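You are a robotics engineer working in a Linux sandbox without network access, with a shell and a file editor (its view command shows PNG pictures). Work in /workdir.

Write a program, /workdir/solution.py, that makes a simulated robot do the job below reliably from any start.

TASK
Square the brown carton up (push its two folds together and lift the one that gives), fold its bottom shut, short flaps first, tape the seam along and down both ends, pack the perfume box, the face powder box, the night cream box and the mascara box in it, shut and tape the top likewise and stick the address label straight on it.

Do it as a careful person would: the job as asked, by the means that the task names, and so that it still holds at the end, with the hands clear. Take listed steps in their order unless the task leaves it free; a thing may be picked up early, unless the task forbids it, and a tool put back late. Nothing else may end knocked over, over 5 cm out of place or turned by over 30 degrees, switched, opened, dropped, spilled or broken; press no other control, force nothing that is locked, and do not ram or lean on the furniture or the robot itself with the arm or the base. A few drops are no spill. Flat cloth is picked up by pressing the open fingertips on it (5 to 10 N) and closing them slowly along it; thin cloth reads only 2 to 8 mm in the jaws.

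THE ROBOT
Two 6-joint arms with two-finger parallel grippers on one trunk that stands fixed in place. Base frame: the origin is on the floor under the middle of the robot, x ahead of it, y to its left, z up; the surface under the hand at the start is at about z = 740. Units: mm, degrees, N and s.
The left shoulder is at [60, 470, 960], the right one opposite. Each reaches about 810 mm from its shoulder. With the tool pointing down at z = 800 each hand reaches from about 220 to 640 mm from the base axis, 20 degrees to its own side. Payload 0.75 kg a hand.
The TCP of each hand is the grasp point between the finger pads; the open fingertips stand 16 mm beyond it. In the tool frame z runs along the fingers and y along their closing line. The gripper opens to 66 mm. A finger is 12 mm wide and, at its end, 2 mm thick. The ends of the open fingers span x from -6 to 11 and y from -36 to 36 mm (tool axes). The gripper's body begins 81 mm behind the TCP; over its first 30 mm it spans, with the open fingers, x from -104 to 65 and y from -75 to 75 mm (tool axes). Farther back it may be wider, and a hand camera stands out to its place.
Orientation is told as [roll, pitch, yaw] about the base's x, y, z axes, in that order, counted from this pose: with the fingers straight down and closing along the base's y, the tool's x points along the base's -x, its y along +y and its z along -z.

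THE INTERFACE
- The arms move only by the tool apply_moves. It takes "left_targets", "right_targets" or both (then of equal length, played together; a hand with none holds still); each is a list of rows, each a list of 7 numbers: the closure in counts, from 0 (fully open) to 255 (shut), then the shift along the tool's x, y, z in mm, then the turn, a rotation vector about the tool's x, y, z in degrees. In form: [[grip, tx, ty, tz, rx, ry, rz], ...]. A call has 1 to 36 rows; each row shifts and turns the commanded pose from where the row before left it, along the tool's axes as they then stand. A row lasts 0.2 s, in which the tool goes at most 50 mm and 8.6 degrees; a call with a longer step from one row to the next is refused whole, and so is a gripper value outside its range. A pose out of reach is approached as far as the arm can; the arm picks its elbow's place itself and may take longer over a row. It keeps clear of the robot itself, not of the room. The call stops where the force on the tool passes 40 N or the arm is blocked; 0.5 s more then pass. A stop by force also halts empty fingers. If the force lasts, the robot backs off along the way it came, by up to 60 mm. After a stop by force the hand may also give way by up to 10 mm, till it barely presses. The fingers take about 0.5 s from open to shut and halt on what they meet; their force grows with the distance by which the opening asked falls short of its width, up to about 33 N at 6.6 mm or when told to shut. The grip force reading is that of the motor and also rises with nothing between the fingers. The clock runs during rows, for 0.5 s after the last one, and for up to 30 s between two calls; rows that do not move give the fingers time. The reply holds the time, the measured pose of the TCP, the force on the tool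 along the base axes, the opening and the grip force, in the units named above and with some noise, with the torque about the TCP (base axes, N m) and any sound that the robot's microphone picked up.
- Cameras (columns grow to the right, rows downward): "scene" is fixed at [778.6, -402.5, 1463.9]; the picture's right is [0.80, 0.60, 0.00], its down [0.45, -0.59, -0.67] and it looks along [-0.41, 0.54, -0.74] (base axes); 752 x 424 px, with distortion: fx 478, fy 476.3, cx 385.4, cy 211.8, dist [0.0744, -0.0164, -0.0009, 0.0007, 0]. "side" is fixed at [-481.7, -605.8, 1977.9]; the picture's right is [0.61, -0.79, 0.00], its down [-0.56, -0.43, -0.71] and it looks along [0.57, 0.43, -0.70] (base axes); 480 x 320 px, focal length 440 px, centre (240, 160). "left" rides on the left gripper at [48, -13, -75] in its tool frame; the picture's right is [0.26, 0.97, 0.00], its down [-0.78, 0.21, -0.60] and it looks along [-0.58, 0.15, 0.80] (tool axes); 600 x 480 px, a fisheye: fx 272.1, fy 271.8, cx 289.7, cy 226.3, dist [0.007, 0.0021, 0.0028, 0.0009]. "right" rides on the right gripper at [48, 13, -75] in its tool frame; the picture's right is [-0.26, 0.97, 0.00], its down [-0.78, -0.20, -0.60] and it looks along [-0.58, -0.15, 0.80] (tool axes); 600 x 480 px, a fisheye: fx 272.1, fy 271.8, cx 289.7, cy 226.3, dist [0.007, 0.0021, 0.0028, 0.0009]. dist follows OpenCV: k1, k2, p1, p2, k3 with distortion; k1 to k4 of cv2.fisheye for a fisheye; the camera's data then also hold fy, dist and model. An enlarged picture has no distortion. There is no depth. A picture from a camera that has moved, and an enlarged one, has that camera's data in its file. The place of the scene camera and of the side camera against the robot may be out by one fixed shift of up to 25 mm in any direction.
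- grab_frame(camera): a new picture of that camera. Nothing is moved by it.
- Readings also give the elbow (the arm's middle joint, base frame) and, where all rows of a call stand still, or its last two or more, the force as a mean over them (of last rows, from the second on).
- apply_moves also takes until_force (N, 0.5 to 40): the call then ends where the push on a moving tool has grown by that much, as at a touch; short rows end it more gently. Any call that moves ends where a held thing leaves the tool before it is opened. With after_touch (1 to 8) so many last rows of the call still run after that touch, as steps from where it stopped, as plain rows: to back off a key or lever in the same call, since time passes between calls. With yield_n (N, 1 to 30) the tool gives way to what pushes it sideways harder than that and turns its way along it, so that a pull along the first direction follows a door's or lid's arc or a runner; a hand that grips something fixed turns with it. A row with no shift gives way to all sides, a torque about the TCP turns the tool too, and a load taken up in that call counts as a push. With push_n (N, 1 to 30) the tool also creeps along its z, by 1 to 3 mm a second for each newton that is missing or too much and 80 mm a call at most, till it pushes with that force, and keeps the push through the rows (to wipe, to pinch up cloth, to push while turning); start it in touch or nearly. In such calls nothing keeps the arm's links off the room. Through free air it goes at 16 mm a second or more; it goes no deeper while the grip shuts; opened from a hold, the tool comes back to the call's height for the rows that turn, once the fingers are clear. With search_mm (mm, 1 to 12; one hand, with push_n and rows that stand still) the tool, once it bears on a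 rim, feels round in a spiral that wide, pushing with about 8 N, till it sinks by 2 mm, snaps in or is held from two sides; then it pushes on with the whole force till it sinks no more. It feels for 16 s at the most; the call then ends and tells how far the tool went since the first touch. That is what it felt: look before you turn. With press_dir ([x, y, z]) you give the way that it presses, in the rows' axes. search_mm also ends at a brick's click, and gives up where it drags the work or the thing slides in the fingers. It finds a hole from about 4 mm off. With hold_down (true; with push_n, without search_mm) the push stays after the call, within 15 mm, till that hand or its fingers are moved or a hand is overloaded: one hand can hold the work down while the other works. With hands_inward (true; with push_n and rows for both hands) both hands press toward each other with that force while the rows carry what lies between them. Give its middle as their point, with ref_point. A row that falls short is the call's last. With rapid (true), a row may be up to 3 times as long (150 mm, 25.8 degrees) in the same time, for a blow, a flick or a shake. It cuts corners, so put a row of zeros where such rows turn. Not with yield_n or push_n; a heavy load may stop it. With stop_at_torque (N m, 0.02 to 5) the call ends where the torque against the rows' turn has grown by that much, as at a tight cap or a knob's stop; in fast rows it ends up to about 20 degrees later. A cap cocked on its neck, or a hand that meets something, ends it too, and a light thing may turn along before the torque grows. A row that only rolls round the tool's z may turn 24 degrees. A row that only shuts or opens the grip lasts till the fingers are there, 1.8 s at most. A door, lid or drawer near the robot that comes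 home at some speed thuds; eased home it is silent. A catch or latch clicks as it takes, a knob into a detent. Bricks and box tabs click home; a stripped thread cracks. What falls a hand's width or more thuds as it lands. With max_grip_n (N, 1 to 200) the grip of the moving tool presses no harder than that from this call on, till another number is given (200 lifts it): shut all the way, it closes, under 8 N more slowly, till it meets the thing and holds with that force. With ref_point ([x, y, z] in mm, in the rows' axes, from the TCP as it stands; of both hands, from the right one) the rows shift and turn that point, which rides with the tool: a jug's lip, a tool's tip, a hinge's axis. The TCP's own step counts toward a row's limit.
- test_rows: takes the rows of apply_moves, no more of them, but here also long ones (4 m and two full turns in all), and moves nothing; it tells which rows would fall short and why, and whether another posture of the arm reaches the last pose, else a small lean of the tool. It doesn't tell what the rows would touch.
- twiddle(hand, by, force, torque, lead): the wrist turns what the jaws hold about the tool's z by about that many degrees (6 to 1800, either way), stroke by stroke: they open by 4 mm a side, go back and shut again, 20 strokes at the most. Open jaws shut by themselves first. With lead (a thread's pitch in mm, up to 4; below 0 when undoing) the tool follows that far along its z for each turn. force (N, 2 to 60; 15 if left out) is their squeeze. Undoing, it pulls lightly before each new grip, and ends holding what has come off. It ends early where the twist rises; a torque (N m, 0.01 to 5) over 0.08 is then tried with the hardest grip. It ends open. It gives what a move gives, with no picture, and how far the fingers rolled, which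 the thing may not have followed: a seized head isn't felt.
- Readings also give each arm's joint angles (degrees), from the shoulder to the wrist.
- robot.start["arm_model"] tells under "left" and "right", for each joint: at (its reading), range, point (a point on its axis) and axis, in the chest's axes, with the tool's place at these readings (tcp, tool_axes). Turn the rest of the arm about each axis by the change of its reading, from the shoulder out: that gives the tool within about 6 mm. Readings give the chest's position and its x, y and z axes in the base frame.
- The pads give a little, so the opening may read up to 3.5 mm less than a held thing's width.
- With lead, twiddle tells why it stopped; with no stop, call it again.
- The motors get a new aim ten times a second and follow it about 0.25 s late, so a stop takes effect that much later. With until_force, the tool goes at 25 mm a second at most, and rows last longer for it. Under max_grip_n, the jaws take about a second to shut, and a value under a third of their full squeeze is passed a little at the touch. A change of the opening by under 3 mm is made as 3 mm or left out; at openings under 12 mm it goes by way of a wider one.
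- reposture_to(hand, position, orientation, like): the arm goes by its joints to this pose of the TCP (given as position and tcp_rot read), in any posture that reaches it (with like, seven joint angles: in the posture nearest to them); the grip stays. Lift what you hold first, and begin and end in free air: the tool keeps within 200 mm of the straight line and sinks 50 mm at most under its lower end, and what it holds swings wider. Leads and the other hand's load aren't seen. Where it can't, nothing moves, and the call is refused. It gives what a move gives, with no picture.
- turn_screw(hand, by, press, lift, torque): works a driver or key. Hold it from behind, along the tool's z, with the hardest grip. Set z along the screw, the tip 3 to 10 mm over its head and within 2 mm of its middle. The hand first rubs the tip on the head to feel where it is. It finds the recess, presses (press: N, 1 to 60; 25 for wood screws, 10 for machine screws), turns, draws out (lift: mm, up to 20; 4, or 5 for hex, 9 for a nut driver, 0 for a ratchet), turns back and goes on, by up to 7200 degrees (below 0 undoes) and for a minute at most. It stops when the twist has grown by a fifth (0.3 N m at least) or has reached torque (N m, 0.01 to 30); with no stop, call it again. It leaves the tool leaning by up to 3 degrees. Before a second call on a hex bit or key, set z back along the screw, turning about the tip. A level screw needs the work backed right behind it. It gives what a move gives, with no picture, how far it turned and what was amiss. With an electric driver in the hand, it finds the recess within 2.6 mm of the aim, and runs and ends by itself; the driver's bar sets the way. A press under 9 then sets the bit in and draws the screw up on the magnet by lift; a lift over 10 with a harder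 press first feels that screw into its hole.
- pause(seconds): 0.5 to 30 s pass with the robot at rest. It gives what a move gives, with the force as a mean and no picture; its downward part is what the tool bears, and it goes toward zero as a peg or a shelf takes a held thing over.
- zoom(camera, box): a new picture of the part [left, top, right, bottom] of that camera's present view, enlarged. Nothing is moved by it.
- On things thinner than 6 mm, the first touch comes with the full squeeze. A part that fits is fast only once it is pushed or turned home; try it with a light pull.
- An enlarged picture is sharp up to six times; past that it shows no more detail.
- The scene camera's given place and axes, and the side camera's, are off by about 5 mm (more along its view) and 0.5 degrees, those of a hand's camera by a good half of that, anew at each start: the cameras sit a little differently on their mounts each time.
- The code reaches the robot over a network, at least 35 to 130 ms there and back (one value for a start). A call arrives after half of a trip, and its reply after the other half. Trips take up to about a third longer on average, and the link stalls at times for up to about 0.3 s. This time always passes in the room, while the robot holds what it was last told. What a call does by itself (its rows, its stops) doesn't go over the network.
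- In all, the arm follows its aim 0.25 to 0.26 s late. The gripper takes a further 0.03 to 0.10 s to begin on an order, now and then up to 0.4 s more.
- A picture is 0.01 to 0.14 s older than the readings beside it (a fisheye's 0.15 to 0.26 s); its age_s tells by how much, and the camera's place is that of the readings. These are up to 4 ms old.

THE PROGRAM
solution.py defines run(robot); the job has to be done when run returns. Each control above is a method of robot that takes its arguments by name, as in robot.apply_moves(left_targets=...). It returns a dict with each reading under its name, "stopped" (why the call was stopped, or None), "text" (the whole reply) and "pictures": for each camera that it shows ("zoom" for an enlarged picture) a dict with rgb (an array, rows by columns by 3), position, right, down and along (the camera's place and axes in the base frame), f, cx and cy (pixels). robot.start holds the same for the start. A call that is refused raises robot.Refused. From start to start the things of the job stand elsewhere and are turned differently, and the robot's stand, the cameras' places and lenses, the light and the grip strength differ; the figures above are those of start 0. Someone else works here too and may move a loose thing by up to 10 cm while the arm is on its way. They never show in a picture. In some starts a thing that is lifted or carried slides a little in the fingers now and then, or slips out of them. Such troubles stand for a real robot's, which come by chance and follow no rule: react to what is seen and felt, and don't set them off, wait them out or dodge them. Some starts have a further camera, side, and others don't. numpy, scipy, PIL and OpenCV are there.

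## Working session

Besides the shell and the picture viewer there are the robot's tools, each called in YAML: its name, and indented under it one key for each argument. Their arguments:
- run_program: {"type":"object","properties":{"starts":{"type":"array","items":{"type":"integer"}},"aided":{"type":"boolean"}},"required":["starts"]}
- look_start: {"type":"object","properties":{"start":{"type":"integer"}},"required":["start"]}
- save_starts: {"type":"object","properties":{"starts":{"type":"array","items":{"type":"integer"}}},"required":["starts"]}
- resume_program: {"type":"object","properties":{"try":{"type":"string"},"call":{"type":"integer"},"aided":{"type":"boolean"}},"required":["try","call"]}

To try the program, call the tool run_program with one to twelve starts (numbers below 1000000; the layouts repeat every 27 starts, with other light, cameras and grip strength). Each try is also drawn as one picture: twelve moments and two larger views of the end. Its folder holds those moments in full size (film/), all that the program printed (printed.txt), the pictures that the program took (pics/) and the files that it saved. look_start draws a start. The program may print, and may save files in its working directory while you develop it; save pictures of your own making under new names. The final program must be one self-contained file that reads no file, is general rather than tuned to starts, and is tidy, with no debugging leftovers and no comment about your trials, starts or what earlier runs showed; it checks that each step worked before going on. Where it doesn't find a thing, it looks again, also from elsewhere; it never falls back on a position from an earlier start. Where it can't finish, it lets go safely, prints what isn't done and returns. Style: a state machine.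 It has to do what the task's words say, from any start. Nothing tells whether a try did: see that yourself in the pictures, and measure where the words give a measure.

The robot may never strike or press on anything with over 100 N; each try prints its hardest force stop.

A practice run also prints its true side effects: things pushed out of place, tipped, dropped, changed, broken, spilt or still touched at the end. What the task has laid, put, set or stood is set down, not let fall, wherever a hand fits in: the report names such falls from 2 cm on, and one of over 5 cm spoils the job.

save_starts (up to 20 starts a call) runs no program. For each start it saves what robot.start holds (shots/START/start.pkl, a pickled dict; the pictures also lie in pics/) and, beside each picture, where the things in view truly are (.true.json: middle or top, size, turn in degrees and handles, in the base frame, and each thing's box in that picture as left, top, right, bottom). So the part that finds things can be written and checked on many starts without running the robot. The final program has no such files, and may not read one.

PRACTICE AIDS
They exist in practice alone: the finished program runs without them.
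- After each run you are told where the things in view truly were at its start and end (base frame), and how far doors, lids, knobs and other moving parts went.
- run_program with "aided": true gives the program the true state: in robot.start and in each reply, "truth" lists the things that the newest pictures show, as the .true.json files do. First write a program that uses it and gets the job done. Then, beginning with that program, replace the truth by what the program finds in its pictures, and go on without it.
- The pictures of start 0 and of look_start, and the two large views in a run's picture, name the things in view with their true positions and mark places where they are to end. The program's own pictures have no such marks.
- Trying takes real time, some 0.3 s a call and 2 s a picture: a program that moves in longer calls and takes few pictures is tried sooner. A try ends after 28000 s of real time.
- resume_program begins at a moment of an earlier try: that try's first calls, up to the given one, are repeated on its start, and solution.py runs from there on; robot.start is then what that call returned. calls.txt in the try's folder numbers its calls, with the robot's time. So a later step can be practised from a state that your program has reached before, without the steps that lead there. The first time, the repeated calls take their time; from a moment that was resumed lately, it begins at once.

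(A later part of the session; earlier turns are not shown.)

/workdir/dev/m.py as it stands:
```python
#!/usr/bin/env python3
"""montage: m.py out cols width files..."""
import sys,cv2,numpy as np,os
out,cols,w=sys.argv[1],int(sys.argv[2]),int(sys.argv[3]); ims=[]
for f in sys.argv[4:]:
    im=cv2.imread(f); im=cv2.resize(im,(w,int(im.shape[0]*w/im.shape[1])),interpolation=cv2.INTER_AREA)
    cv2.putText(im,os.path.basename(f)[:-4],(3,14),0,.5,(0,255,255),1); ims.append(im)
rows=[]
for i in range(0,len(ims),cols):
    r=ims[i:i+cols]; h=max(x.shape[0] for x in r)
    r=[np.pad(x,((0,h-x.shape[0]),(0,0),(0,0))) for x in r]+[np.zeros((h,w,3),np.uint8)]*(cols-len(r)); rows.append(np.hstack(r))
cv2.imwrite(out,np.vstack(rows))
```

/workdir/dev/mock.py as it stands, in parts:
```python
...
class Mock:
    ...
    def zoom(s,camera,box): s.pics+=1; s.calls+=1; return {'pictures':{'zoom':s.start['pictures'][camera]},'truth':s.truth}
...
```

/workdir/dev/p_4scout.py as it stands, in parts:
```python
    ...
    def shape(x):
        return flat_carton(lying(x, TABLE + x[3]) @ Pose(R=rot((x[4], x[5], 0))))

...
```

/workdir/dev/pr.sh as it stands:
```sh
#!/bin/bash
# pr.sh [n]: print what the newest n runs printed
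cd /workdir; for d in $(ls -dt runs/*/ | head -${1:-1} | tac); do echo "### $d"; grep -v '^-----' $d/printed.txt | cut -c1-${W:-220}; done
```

resume_program:
  try: "104_start6"
  call: 957
  aided: true

```text
start 6: the program ran to its end; ended at 1770 s after 95 calls; force stops 0; side effects: none; picture: runs/105_start6/film.png
truly, at the start (base frame, mm): brown carton middle [414.0, 111.0, 742.0], turned -11.0 degrees; perfume box middle [448.0, 323.0, 757.0], turned 32.0 degrees; brown carton inside top [406.0, 72.0, 813.0], turned -11.0 degrees; face powder box middle [319.0, -188.0, 752.0], turned -19.0 degrees; night cream box middle [650.0, 291.0, 758.0], turned -28.0 degrees; mascara box middle [366.0, -92.0, 751.0], turned 139.0 degrees; address label middle [512.0, -186.0, 815.0], turned -61.0 degrees; brown carton left top flap middle [400.0, 193.0, 748.0], turned to 0.0 degrees (shut 90.0, open 0.0); brown carton front top flap middle [430.0, 191.0, 742.0], turned to 0.0 degrees (shut 90.0, open 0.0); brown carton left wall middle [385.0, 117.0, 748.0], turned to 2.0 degrees (shut 90.0, open 0.0); brown carton left bottom flap middle [369.0, 41.0, 748.0], turned to 0.0 degrees (shut 90.0, open 0.0); brown carton front bottom flap middle [398.0, 31.0, 742.0], turned to 0.0 degrees (shut 90.0, open 0.0); brown carton back top flap middle [567.0, 163.0, 751.0], turned to 0.0 degrees (shut 90.0, open 0.0); brown carton back wall middle [551.0, 83.0, 751.0], turned to 178.0 degrees (shut 90.0, open 0.0); brown carton back bottom flap middle [535.0, 4.0, 751.0], turned to 0.0 degrees (shut 90.0, open 0.0); red tape gun middle [507.0, 484.0, 769.0], turned 6.0 degrees
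truly, at the end (base frame, mm): brown carton middle [349.0, 158.0, 787.0], turned 28.0 degrees; address label middle [397.0, 62.0, 835.0], turned -63.0 degrees; brown carton left top flap middle [323.0, 63.0, 829.0], turned to 89.9 degrees (shut 90.0, open 0.0); brown carton back top flap middle [398.0, 62.0, 833.0], turned to 90.3 degrees (shut 90.0, open 0.0); brown carton right top flap middle [440.0, 125.0, 829.0], turned to 89.9 degrees (shut 90.0, open 0.0); brown carton left wall middle [292.0, 47.0, 787.0], turned to 90.2 degrees (shut 90.0, open 0.0); brown carton front top flap middle [365.0, 126.0, 833.0], turned to 90.2 degrees (shut 90.0, open 0.0); brown carton back wall middle [415.0, 30.0, 787.0], turned to 89.8 degrees (shut 90.0, open 0.0); brown carton left bottom flap middle [323.0, 63.0, 745.0], turned to 89.7 degrees (shut 90.0, open 0.0); brown carton right wall middle [472.0, 141.0, 787.0], turned to 90.2 degrees (shut 90.0, open 0.0); label feeder middle [567.0, -156.0, 777.0], turned -61.0 degrees; carton leaflet middle [806.0, 6.0, 873.0], turned -95.0 degrees; purple sponge pack middle [355.0, -360.0, 785.0], turned -90.0 degrees; pink sponge pack middle [455.0, -360.0, 785.0], turned -90.0 degrees; red tape gun middle [513.0, 478.0, 769.0], turned 7.0 degrees
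truly, parts that move: brown carton left top flap turns from 90 (shut) to 0 (open) degrees: 0 at the start, 0 to 90 on the way, 89.9 at the end; brown carton front top flap turns from 90 (shut) to 0 (open) degrees: 0 at the start, -38.9 to 90.3 on the way, 90.2 at the end; brown carton left wall turns from 90 (shut) to 0 (open) degrees: 2 at the start, 2 to 90.3 on the way, 90.2 at the end; brown carton left bottom flap turns from 90 (shut) to 0 (open) degrees: 0 at the start, 0 to 89.7 on the way, 89.7 at the end; brown carton front bottom flap turns from 90 (shut) to 0 (open) degrees: 0 at the start, 0 to 90 on the way, 90 at the end; brown carton back top flap turns from 90 (shut) to 0 (open) degrees: 0 at the start, -45.1 to 90.3 on the way, 90.3 at the end; brown carton back wall turns from 90 (shut) to 0 (open) degrees: 178 at the start, 89.7 to 178 on the way, 89.8 at the end; brown carton back bottom flap turns from 90 (shut) to 0 (open) degrees: 0 at the start, 0 to 90 on the way, 90 at the end
.8', 'tilt', 0, [60.0, 40.0, 0.0], [834.0, 839.0]) dev [ 2. -1. -4.] [ 2.3  5.7 -2.9]
  L L off w 6.1 ('in tool', array([ 1.1, -1.4, 76.5]), 'on carton', array([  1.8, -33.5,  47.6]), 'yaw -90.8', 'tilt', 0, [60.0, 40.0, 0.0], [835.0, 836.0]) dev [ 1. -1. -4.] [ 2.3  4.2 -3.7]
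  T  [382.  94. 787.] hd 27.5 up 1.00 bb=90 bt=90 bw=90 ft=90 lt=90 lw=90 rt=90 rw=90
== end at done (call 1050, 1770 s)
------------------------------------------------------------------------------------------------------------------------------------------------------------------------------------------------------------------------------------------------------------------------------------------------------------------------------------------------------------------------------------------------------------------------------------------------------------------------------------------------------------------------------------------------------------------------------------------------------------------------------------------------------------------------------------------------------------------------------------------------------------------------------------------------------------------------------------------------------------------------------------------------------------------------------------------------------------------------------------------------------------------------------------------------------------------------------------------------------------------------------------------------------------------------------------------------------------------------------------------------------------------------------------------------------------------------------------------------------------------------------------------------------------------------------------------------------------------------------------------------------------------------------------------------------------------------------------------------------------------------------------------------------------------------------------------------------------------------------------------------------------------------------------------------------------------------------------------------------------------------------------------------------------------------------------------------------------------------------------------------------------------------------------------------------------------------------------------------------------------------------------------------------------------------------------
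```

```bash
cd /workdir; W=220 dev/pr.sh
```

```text
### runs/105_start6/
restored (np.float64(0.6801437452615762), '/workdir/runs/104_start6/snap_955.key', 955, 1650.2)
== put_gun_back (call 955, 1650 s)
   in hand [ 0.4 -0.1  0.5 -0.1 -0.5 -1.5] 0.61 [2.9 0.3 1.5 1.  0.9 1.5]
   enter left 0 [-19.  18. 107.  68. 102.  94.] [  3.  27. 118.  -6.  21.  16.] 41
  T  [382.  94. 787.] hd 27.5 up 1.00 bt=90 bw=90 ft=90 lb=90 lt=90 lw=90 rt=90 rw=90
== take_label (call 973, 1684 s)
   carton [379.8  90.8  27.8  90.2  90.6  90.1  90.3  90. ] 0.92 [0.5 0.4 0.4 0.4 1.6 3.  1.6 3. ]
  true-seen [ 3.4  1.8 -0.4] [ 0.   0.  -0.4] bt=90 bw=90 ft=90 lt=90 lw=90 rt=90 rw=90
   label [-2.7 -1.   0.5] 0.94
   enter right 0 [ 35.  30. 137.   6. -59. -92.] [ 34.  27. 128.   6. -47. -93.] 30
  L at w 23.9 ('in tool', array([ 1.6, -1.7, 28.7]), 'on carton', array([ -12.8, -307.4,   27.6]), 'yaw -88.8', 'tilt', 0, [60.0, 40.0, 0.0], [815.0, 816.0]) dev [ 1. -1.  2.] [-2.8 -0.7  2.1]
  L shut w 0.0 ('in tool', array([ 1.2, -6.2, 27.6]), 'on carton', array([ -12.8, -307.4,   29.6]), 'yaw -88.8', 'tilt', 1, [60.0, 40.0, 0.0], [815.0, 820.0]) dev [ 1. -1. -1.] [-2.1 -1.2  2. ]
  L up 10 w 0.0 ('in tool', array([ 1.5, -2.8, 28.9]), 'on carton', array([ -13.7, -309.2,   34.6]), 'yaw -88.8', 'tilt', 19, [60.0, 40.0, 0.0], [815.0, 829.0]) dev [ 0. -3. -2.] [ 2.2  1.  -4.7]
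  L up w 0.0 ('in tool', array([ 1.4, -1.5, 28.4]), 'on carton', array([ -14.2, -310.1,   69.6]), 'yaw -88.8', 'tilt', 20, [60.0, 40.0, 0.0], [850.0, 864.0]) dev [ 1. -3. -1.] [ 3.   1.6 -4.8]
  T  [382.  94. 787.] hd 27.5 up 1.00 bb=90 bt=90 bw=90 ft=90 lt=90 lw=90 rt=90 rw=90
== stick_label (call 1016, 1739 s)
   enter right 0 [ 70.  35.  90. -91.  37.  24.] [ 74.  35. 100. -99.  41.  37.] 33
  L over w 0.0 ('in tool', array([ 0. , -0.7, 28.1]), 'on carton', array([  2.3, -30.4,  66.6]), 'yaw -90.8', 'tilt', 29, [60.0, 40.0, 0.0], [844.0, 864.0]) dev [-0.  1. -0.] [0.5 0.2 1.3]
  L down w 0.0 ('in tool', array([ 0.9, -3.9, 27.3]), 'on carton', array([  1.8, -33.5,  53.6]), 'yaw -90.8', 'tilt', 13, [60.0, 40.0, 0.0], [834.0, 847.0]) dev [-0. -2.  0.] [-1.6 -2.6  2.8]
   enter left 0 [44. 44. 52. 14. 89. 70.] [44. 47. 59. 14. 80. 68.] 173
  L pressed w 0.0 ('in tool', array([ 1.1, -4.3, 27.7]), 'on carton', array([  2.7, -34. ,  52.6]), 'yaw -90.8', 'tilt', 19, [60.0, 40.0, 0.0], [835.0, 846.0]) dev [ 0. -2. -1.] [ 0.9 -1.2  1.1]
  L open w 6.1 ('in tool', array([ 0.6, -4.2, 26.1]), 'on carton', array([  1.8, -33.5,  53.6]), 'yaw -90.8', 'tilt', 5, [60.0, 40.0, 0.0], [834.0, 847.0]) dev [ 1. -2. -0.] [-0.5 -2.   1.5]
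  L out w 6.1 ('in tool', array([ 1.1, -3.4, 75.3]), 'on carton', array([  1.8, -33.5,  49.6]), 'yaw -90.8', 'tilt', 0, [60.0, 40.0, 0.0], [834.0, 839.0]) dev [ 2. -1. -4.] [ 2.3  5.7 -2.9]
  L L off w 6.1 ('in tool', array([ 1.1, -1.4, 76.5]), 'on carton', array([  1.8, -33.5,  47.6]), 'yaw -90.8', 'tilt', 0, [60.0, 40.0, 0.0], [835.0, 836.0]) dev [ 1. -1. -4.] [ 2.3  4.2 -3.7]
  T  [382.  94. 787.] hd 27.5 up 1.00 bb=90 bt=90 bw=90 ft=90 lt=90 lw=90 rt=90 rw=90
== end at done (call 1050, 1770 s)
```

```bash
cd /workdir; python3 - <<'E'
import glob,os
d='runs/105_start6/pics/'
k=lambda f:int(os.path.basename(f).split('_')[0])
z=sorted(glob.glob(d+'*zoom.png'),key=k); print(len(z))
os.system('python3 dev/m.py v/a.png 4 380 '+' '.join([z[i] for i in (2,3,6,7,10,11,12,13,16,17,18,19)]))
E
```

```text
20
```

View /workdir/v/a.png

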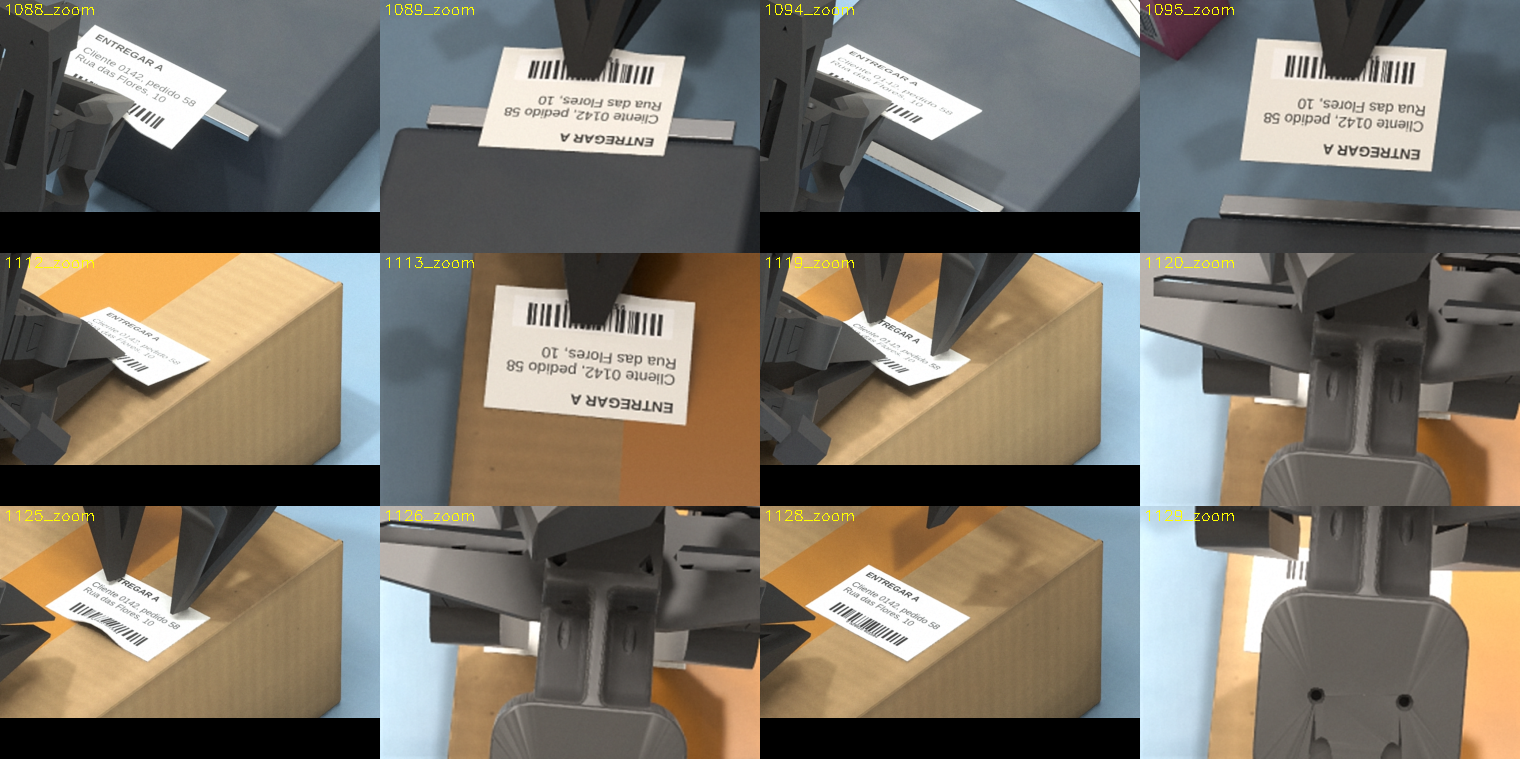

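```bash
cd /workdir; python3 - <<'E'
import glob,os,cv2,numpy as np
d='runs/105_start6/pics/'
k=lambda f:int(os.path.basename(f).split('_')[0])
z=sorted(glob.glob(d+'*zoom.png'),key=k)
ims=[cv2.imread(z[i]) for i in (12,14,16,18)]; h,w=ims[0].shape[:2]; print(h,w)
ims=[cv2.resize(i[int(h*.15):int(h*.85),:int(w*.62)],None,fx=1.5,fy=1.5,interpolation=cv2.INTER_CUBIC) for i in ims]
cv2.imwrite('v/a.png',np.vstack([np.hstack(ims[:2]),np.hstack(ims[2:])]))
E
```

```text
421 752
```

View /workdir/v/a.png

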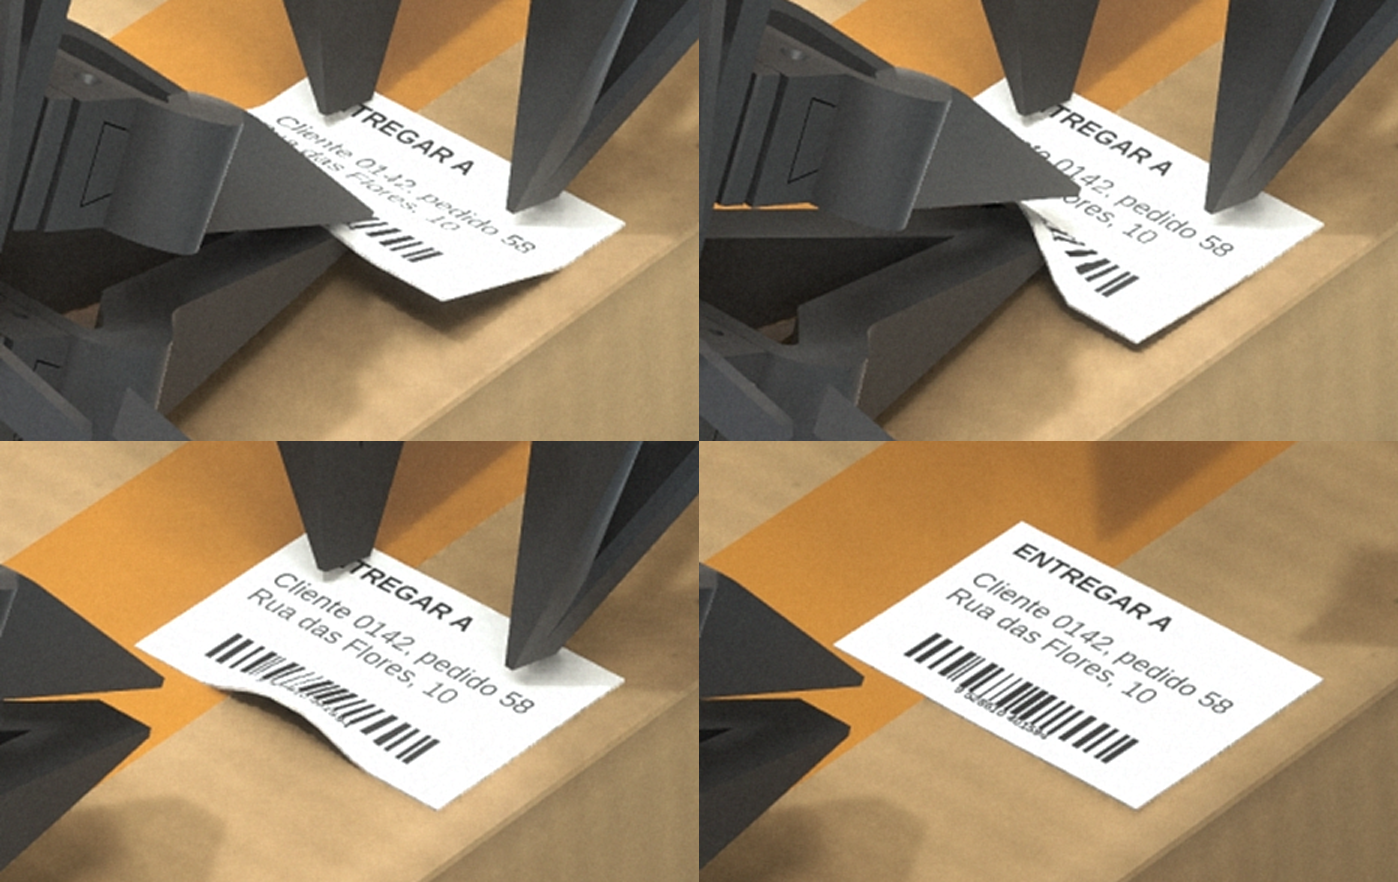

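```bash
cd /workdir; wc dev/*.py dev/*.txt; cat dev/core.py
```

```text
    32     98   1686 dev/c2.py
    48    133   2577 dev/cal1.py
    33     97   1522 dev/cal2.py
    17     64    854 dev/cal3.py
    32    126   1961 dev/calib.py
   410   2099  16796 dev/core.py
   362   1830  14700 dev/core_old.py
   152    666   9949 dev/dbg.py
    16     76    984 dev/geo.py
   145    601   8910 dev/harness.py
    24     67   1377 dev/layouts.py
    82    220   4059 dev/lib0.py
    12     40    630 dev/m.py
    40    163   2863 dev/mock.py
    13     65   1175 dev/mockjob.py
     8     17    390 dev/off.py
    19     69   1395 dev/offjob.py
    33    136   2256 dev/ol.py
    18     66    920 dev/ov.py
    62    380   2565 dev/p_1cam.py
   184   1074   8224 dev/p_2room.py
   218   1432  10818 dev/p_3see.py
   270   1764  12971 dev/p_4scout.py
   244   1806  11067 dev/p_5ways.py
   148    939   8120 dev/p_5yplan.py
   683   4079  37200 dev/p_6job.py
    19     92   1293 dev/pack1.py
     1      3     53 dev/stubs.py
    22     75   1616 dev/study1.py
    10     70    908 dev/t.py
     5     11    113 dev/std.txt
  3362  18358 169952 total
import re
from collections import Counter
from itertools import product

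import cv2
import numpy as np
from scipy.ndimage import binary_opening, distance_transform_edt, map_coordinates
from scipy.optimize import least_squares
from scipy.spatial.distance import cdist
from scipy.spatial.transform import Rotation

TABLE = 740.0
EX, EY, EZ = np.eye(3)
TOOL_DOWN = np.diag([-1.0, 1.0, -1.0])
STRETCHED = 12.0    # rows stall where the wrist is bent less than this


class Trouble(Exception):
    """A step did not work."""


class Stopped(Trouble):
    """An arm was stopped on its way."""


# ---------------------------------------------------------------- geometry

def vec(*a):
    return np.array(a if len(a) > 1 else a[0], float)


def unit(v):
    v = vec(v)
    return v / np.linalg.norm(v)


def cross(a, b):
    return np.array([a[1] * b[2] - a[2] * b[1], a[2] * b[0] - a[0] * b[2], a[0] * b[1] - a[1] * b[0]])


def rot(v):
    """Rotation matrix of a rotation vector in degrees."""
    return cv2.Rodrigues(np.radians(vec(v)))[0]


def rotvec(R):
    return Rotation.from_matrix(R).as_rotvec(degrees=True)


def tool_axes(z, x=None, y=None):
    """Tool orientation from the fingers' direction and a rough x or y axis."""
    z = unit(z)
    if x is None:
        x = cross(vec(y), z)
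    x = unit(vec(x) - z * (vec(x) @ z))
    return np.stack([x, cross(z, x), z], 1)


def sind(a):
    return np.sin(np.radians(a))


def cosd(a):
    return np.cos(np.radians(a))


def wrap(a, period=360.0):
    return (a + period / 2) % period - period / 2


class Pose:
    """A place and an orientation."""

    def __init__(self, p=(0, 0, 0), R=None):
        self.p = vec(p)
        self.R = np.eye(3) if R is None else R

    def __matmul__(self, o):
        if isinstance(o, Pose):
            return Pose(self.p + self.R @ o.p, self.R @ o.R)
        return vec(o) @ self.R.T + self.p

    def inv(self):
        return Pose(-self.R.T @ self.p, self.R.T)

    def shifted(self, d):
        return Pose(self.p + vec(d), self.R)

    def back(self, d):
        return Pose(self.p - d * self.R[:, 2], self.R)

    def turned(self, v, about):
        Q = rot(v)
        return Pose(vec(about) + Q @ (self.p - vec(about)), Q @ self.R)

    def toward(self, o, t):
        return Pose(self.p + t * (o.p - self.p), rot(t * rotvec(o.R @ self.R.T)) @ self.R)

    def gap(self, o):
        return np.linalg.norm(o.p - self.p), np.linalg.norm(rotvec(o.R @ self.R.T))


# ---------------------------------------------------------------- arms

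class Arm:
    """One arm: kinematics, its joints' give and friction, and where it was last told to be."""

    JOINTS = [0, 1, 3, 4, 5, 6]
    GIVE = vec(0.68, 0.22, 0.2, 0.9, 0.45, 4.8)          # degrees per N m

    def __init__(self, name, start):
        m, chest = start["arm_model"][name], vec(start["chest position"])
        self.name, self.side = name, 1 if name == "left" else -1
        self.at = vec(m["at"])[self.JOINTS]
        self.limits = vec(m["range"])[self.JOINTS]
        self.points = vec(m["point"])[self.JOINTS] + chest
        self.axes = np.array([unit(m["axis"][i]) for i in self.JOINTS])
        u, _, vt = np.linalg.svd(vec(m["tool_axes"]).T)
        self.home = Pose(vec(m["tcp"]) + chest, u @ vt)
        self.lengths = np.linalg.norm(np.diff([*self.points[[1, 2, 4]], self.home.p], axis=0), axis=1)
        self.offset = np.zeros(6)    # true joint angles less those read
        self.skew = np.zeros(6)      # how the camera sits off its given place
        self.table_tone = vec(-0.26, 0.03, 5.05)
        self.load = (0.0, np.zeros(3))
        self.grip = 0
        self.friction = vec(0.1, 0.65, 0.39, 0.14, 0.17, 0.17)      # degrees by which a moving joint trails
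        self.lag = np.zeros(6)      # the way each joint last moved
        self.trim = np.zeros(6)
        self.read(start)
        self.guess_aim()
        self.q_goal = self.q + self.offset

    def chain(self, q):
        R, t, points, axes = np.eye(3), np.zeros(3), np.empty((6, 3)), np.empty((6, 3))
        turn = self.axes * np.radians(q - self.at)[:, None]
        for i in range(6):
            points[i], axes[i] = R @ self.points[i] + t, R @ self.axes[i]
            R = R @ cv2.Rodrigues(turn[i])[0]
            t = points[i] - R @ self.points[i]
        return Pose(R @ self.home.p + t, R @ self.home.R), points, axes

    def fk(self, q):
        return self.chain(q)[0]

    def ik(self, goal, q, rounds=40):
        """Joint angles for a pose, from a first guess, and by how much they miss it."""
        q = vec(q)
        for _ in range(rounds):
            pose, points, axes = self.chain(q)
            e = np.concatenate([goal.p - pose.p, 200 * np.radians(rotvec(goal.R @ pose.R.T))])
            if e @ e < 0.002:
                break
            J = np.vstack([np.cross(axes, pose.p - points).T, 200 * axes.T])
            d = np.degrees(J.T @ np.linalg.solve(J @ J.T + 30 * np.eye(6), e))
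            q = np.clip(q + d * min(1, 20 / np.abs(d).max()), *self.limits.T)
        return q, np.linalg.norm(e)

    def wrist(self, goal):
        """From the shoulder to the wrist, for this pose of the tool."""
        return goal.back(self.lengths[2]).p - self.points[1]

    def slack(self, goal):
        """How much reach is left at this pose, before the elbow is straight or the shoulder on its stop."""
        (a, b, _), w = self.lengths, self.wrist(goal)
        lowest = 78.7 - (self.limits[1, 1] - 3)
        elbow = a * vec(cosd(lowest), sind(lowest))
        far = b - np.linalg.norm((np.hypot(*w[:2]), w[2]) - elbow) if w[2] < elbow[1] else np.inf
        return min(a + b - np.linalg.norm(w), far)

    def postures(self, goal):
        """The joint angles that reach a pose with the elbow up: one set for each way of the wrist."""
        (a, b, _), w = self.lengths, self.wrist(goal)
        d = np.linalg.norm(w)
        if not 80 < d < a + b - 1:
            return []
        rise = np.degrees(np.arcsin(w[2] / d))
        upper = rise + np.degrees(np.arccos((a * a + d * d - b * b) / (2 * a * d)))
        fore = rise - np.degrees(np.arccos((b * b + d * d - a * a) / (2 * b * d)))
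        heading = np.degrees(np.arctan2(w[1], w[0]))
        M = (rot(heading * EZ) @ rot(-fore * EY)).T @ goal.R @ rot(-90 * EY)
        roll, pitch, twist = np.degrees([np.arctan2(M[1, 0], -M[2, 0]), np.arccos(np.clip(M[0, 0], -1, 1)),
                                         np.arctan2(M[0, 1], M[0, 2])])
        out = []
        for sign, half in ((1, 0), (-1, 180)):
            q = vec(-self.side * heading, 78.7 - upper, 11.3 + upper - fore,
                    wrap(half - self.side * roll), sign * pitch, wrap(half - self.side * twist))
            if np.all(q > self.limits[:, 0]) and np.all(q < self.limits[:, 1]):
                out.append(q)
        return out

    def follow(self, poses, q):
        """The joint angles along a path, beginning near q; None if the arm cannot follow it."""
        out = []
        for pose in poses:
            q_new, miss = self.ik(pose, q, 12)
            if miss > 1 or (out and np.abs(q_new - q).max() > 25):
                return None
            q = q_new
            out.append(q)
        return np.array(out)

    def entries(self, poses):
        """The ways in which the arm can follow a path, the one with the least swing first."""
        ways = [self.follow(poses, q) for q in self.postures(poses[0])]
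        ways = [w for w in ways if w is not None and np.abs(w[:, 4]).min() > STRETCHED + 2
                and np.all(np.abs(vec(w, w - self.offset) - self.limits.mean(1)) < np.ptp(self.limits, axis=1) / 2 - 3)]
        return sorted(ways, key=lambda w: np.abs(w[0] - self.q_goal).sum() + np.abs(np.diff(w, axis=0)).sum())

    def read(self, reply):
        n = self.name
        turn = Rotation.from_euler("xyz", reply[n + "_tcp_rot"], degrees=True).as_matrix()
        self.reading = Pose(reply[n + "_position"], turn @ TOOL_DOWN)
        self.q = self.ik(self.reading, vec(reply[n + "_joint angles"])[self.JOINTS], 3)[0]
        self.width = reply[n + "_width"]
        self.force = vec(reply.get(n + "_mean force", reply[n + "_contact_force"]))
        self.moment = vec(reply[n + "_moment"])

    @property
    def pose(self):
        """Where the tool truly is."""
        return self.fk(self.q + self.offset)

    def sag(self, q, push=None):
        """How far the joints give under the arm's weight, its load and a push of the tool."""
        pose, P, axes = self.chain(q)
        weights = [(0.4 * P[1] + 0.6 * P[2], 0.48, 2), (0.4 * P[2] + 0.6 * P[3], 0.2, 3),
                   (0.4 * P[3] + 0.6 * P[4], 0.25, 4), (P[5], 0.07, 5), (pose.back(110).p, 0.42, 6),
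                   (pose @ self.load[1], self.load[0], 6)]
        forces = [(at, -9.81 * kg * EZ, n) for at, kg, n in weights]
        if push is not None:
            forces.append((pose @ push[1], -vec(push[0]), 6))
        torque = np.zeros(6)
        for at, f, n in forces:
            torque[:n] += np.sum(axes[:n] * np.cross(at - P[:n], f), 1) / 1000
        return self.GIVE * torque

    def solve(self, track):
        """The joint angles for a track of poses or joint angles, from where the arm is."""
        q, out = self.q_goal, []
        for goal in track:
            q, miss = self.ik(goal, q) if isinstance(goal, Pose) else (goal, 0)
            if miss > 6:
                raise Trouble("the %s arm does not reach %s" % (self.name, goal.p.round()))
            out.append(q)
        return out

    def rows(self, angles, grips, pushes):
        """Rows that take the true arm through these joint angles; notes the new aim."""
        q, rows = self.q_goal, []
        for q_new, grip, push in zip(angles, grips, pushes):
            self.lag = np.clip(self.lag + (q_new - q) / 0.12, -1, 1)
            q = q_new
            self.q_aim = q - self.offset - self.sag(q, push) + self.friction * self.lag + self.trim
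            aim = self.fk(self.q_aim)
            step = self.aim.inv() @ aim
            shift, turn = step.p, rotvec(step.R)
            scale = min(1, 49.5 / max(np.linalg.norm(shift), 1e-6), 8.5 / max(np.linalg.norm(turn), 1e-6))
            self.aim = self.aim @ Pose(shift * scale, rot(turn * scale))
            self.grip = self.grip if grip is None else grip
            rows.append([int(self.grip)] + (np.r_[shift, turn] * scale).tolist())
        self.q_goal = q
        return rows

    def learn(self):
        """After a move through free air, put what is left of the miss down to trim and friction."""
        miss = self.q_goal - self.offset - self.q
        if np.abs(miss).max() < 2.5:
            print("   learn", self.name, (miss * 100).round(), self.lag, (self.trim * 100).round(), (self.friction * 100).round()) if LOUD else 0  # DEV
            moved = np.abs(self.lag) == 1
            self.trim = np.clip(self.trim + 0.5 * miss * moved, -1.5, 1.5)
            self.friction = np.clip(self.friction + 0.25 * miss * moved * self.lag, 0, 1.5)
            self.lag = np.where(np.abs(miss) > 0.05, np.sign(miss), self.lag)

    def guess_aim(self):
        """Work out the aim from the force that the motors report."""
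        pose, P, axes = self.chain(self.q)
        torque = np.sum(axes * (np.cross(pose.p - P, self.force) / 1000 + self.moment), 1)
        self.q_aim = self.q - self.sag(self.q) - self.GIVE * torque
        self.aim = self.fk(self.q_aim)
        self.q_goal, self.lag = self.q + self.offset, np.zeros(6)

    @property
    def goal(self):
        """Where the tool was last sent."""
        return self.fk(self.q_goal)


def sample(start, ways, step, turn=6.0):
    """Poses along straight legs through the ways, at most so far apart."""
    out = []
    for way in ways:
        mm, deg = start.gap(way)
        n = max(1, int(np.ceil(max(mm / step, deg / turn))))
        out += [start.toward(way, (i + 1) / n) for i in range(n)]
        start = way
    return out


def dense(ways, step=25.0):
    return [ways[0]] + sample(ways[0], ways[1:], step, 8.0)


class Rig:
    """Both arms, moved in true coordinates."""

    def __init__(self, robot):
        self.robot = robot
        self.left, self.right = Arm("left", robot.start), Arm("right", robot.start)
        self.arms = (self.left, self.right)
        self.heard = Counter()

    def note(self, reply):
        for line in reply["text"].splitlines():
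            if line.startswith("heard"):
                self.heard.update(re.findall("[a-z]+", line))
        for arm in self.arms:
            arm.read(reply)
        return reply

    def play(self, tracks, grips=None, pushes=None, free=False, **options):
        """Play lists of poses, one pose a row, on one or both arms."""
        n = max(len(t) for t in tracks.values())

        def padded(items):
            items = items if isinstance(items, list) else [items]
            return items + items[-1:] * (n - len(items))

        angles = {arm: arm.solve(padded(track)) for arm, track in tracks.items()}
        rows = {arm: arm.rows(qs, padded((grips or {}).get(arm)), padded((pushes or {}).get(arm)))
                for arm, qs in angles.items()}
        for i in range(0, n, 36):
            targets = {arm.name + "_targets": r[i:i + 36] for arm, r in rows.items()}
            stopped = self.note(self.robot.apply_moves(**targets, **options))["stopped"]
            if stopped:
                self.regain(stopped, *self.arms)
        if free:
            for arm in tracks:
                arm.learn()

    def regain(self, why, *arms):
        """After a stop, find out what these arms now aim at."""
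        self.note(self.robot.pause(seconds=0.8))
        for arm in arms:
            arm.guess_aim()
        raise Stopped(why)

    def move(self, arm, *ways, step=30.0, turn=6.0, grip=None, push=None, **options):
        self.play({arm: sample(arm.goal, ways, step, turn)}, {arm: grip}, {arm: push}, **options)

    def move_all(self, ways, step=30.0, turn=6.0, **options):
        self.play({arm: sample(arm.goal, way, step, turn) for arm, way in ways.items()}, **options)

    def settle(self, goals, within=1.0):
        """Go to these poses in free air and take out what the joints' friction leaves."""
        for _ in range(4):
            self.move_all({arm: [goal] for arm, goal in goals.items()}, 15.0, free=True)
            if all(arm.pose.gap(goal)[0] < within for arm, goal in goals.items()):
                break

    def swing(self, arm, q, grip=None):
        """Go to these joint angles, all joints turning evenly."""
        line = np.linspace(arm.q_goal, q, 41)
        stretched = np.flatnonzero(np.abs(line[:, 4]) < STRETCHED)
        if len(stretched):
            first, last = line[np.clip(stretched[[0, -1]] + (-1, 1), 0, 40)]
            self.glide(arm, first, grip)
            for stop in np.linspace(first, last, int(np.abs(last - first).max() / 60) + 2)[1:]:
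                self.reposture(arm, stop)
        self.glide(arm, q, grip)

    def glide(self, arm, q, grip):
        n = int(np.abs(q - arm.q_goal).sum() / 3) + 2
        track, last = [], arm.q_goal
        for t in np.linspace(0, 1, n)[1:]:
            here = arm.q_goal + t * (q - arm.q_goal)
            mm, deg = arm.fk(last).gap(arm.fk(here))
            if mm > 25 or deg > 4.5 or np.abs(here - last).max() > 5 or t == 1:
                track.append(here)
                last = here
        self.play({arm: track}, {arm: grip}, free=True)
        self.confirm(arm)

    def reposture(self, arm, q):
        """Take the wrist through its stretched position, where rows would stall."""
        arm.rows([q], [None], [None])
        arm.aim = arm.fk(arm.q_aim)
        turn = Rotation.from_matrix(arm.aim.R @ TOOL_DOWN).as_euler("xyz", degrees=True)
        try:
            self.note(self.robot.reposture_to(hand=arm.name, position=arm.aim.p.tolist(), orientation=turn.tolist(),
                                              like=np.insert(arm.q_aim, 2, 0).tolist()))
        except self.robot.Refused as why:
            self.regain(str(why), arm)
        self.confirm(arm)

    def confirm(self, arm):
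        mm, deg = arm.pose.gap(arm.goal)
        if mm > 20 or deg > 12 or np.abs(arm.q + arm.offset - arm.q_goal).max() > 20:
            self.regain("the %s arm is not where it was sent" % arm.name, arm)

    def set_grip(self, grips, force=200):
        """Open or shut the fingers, pressing no harder than the force."""
        for arm, grip in grips.items():
            arm.grip = grip
        rows = {arm.name + "_targets": [[int(grip), 0, 0, 0, 0, 0, 0]] for arm, grip in grips.items()}
        self.note(self.robot.apply_moves(**rows, max_grip_n=force))


def opening(width):
    """The grip value for an opening in mm."""
    return round(255 * (1 - min(width, 66) / 66))
```

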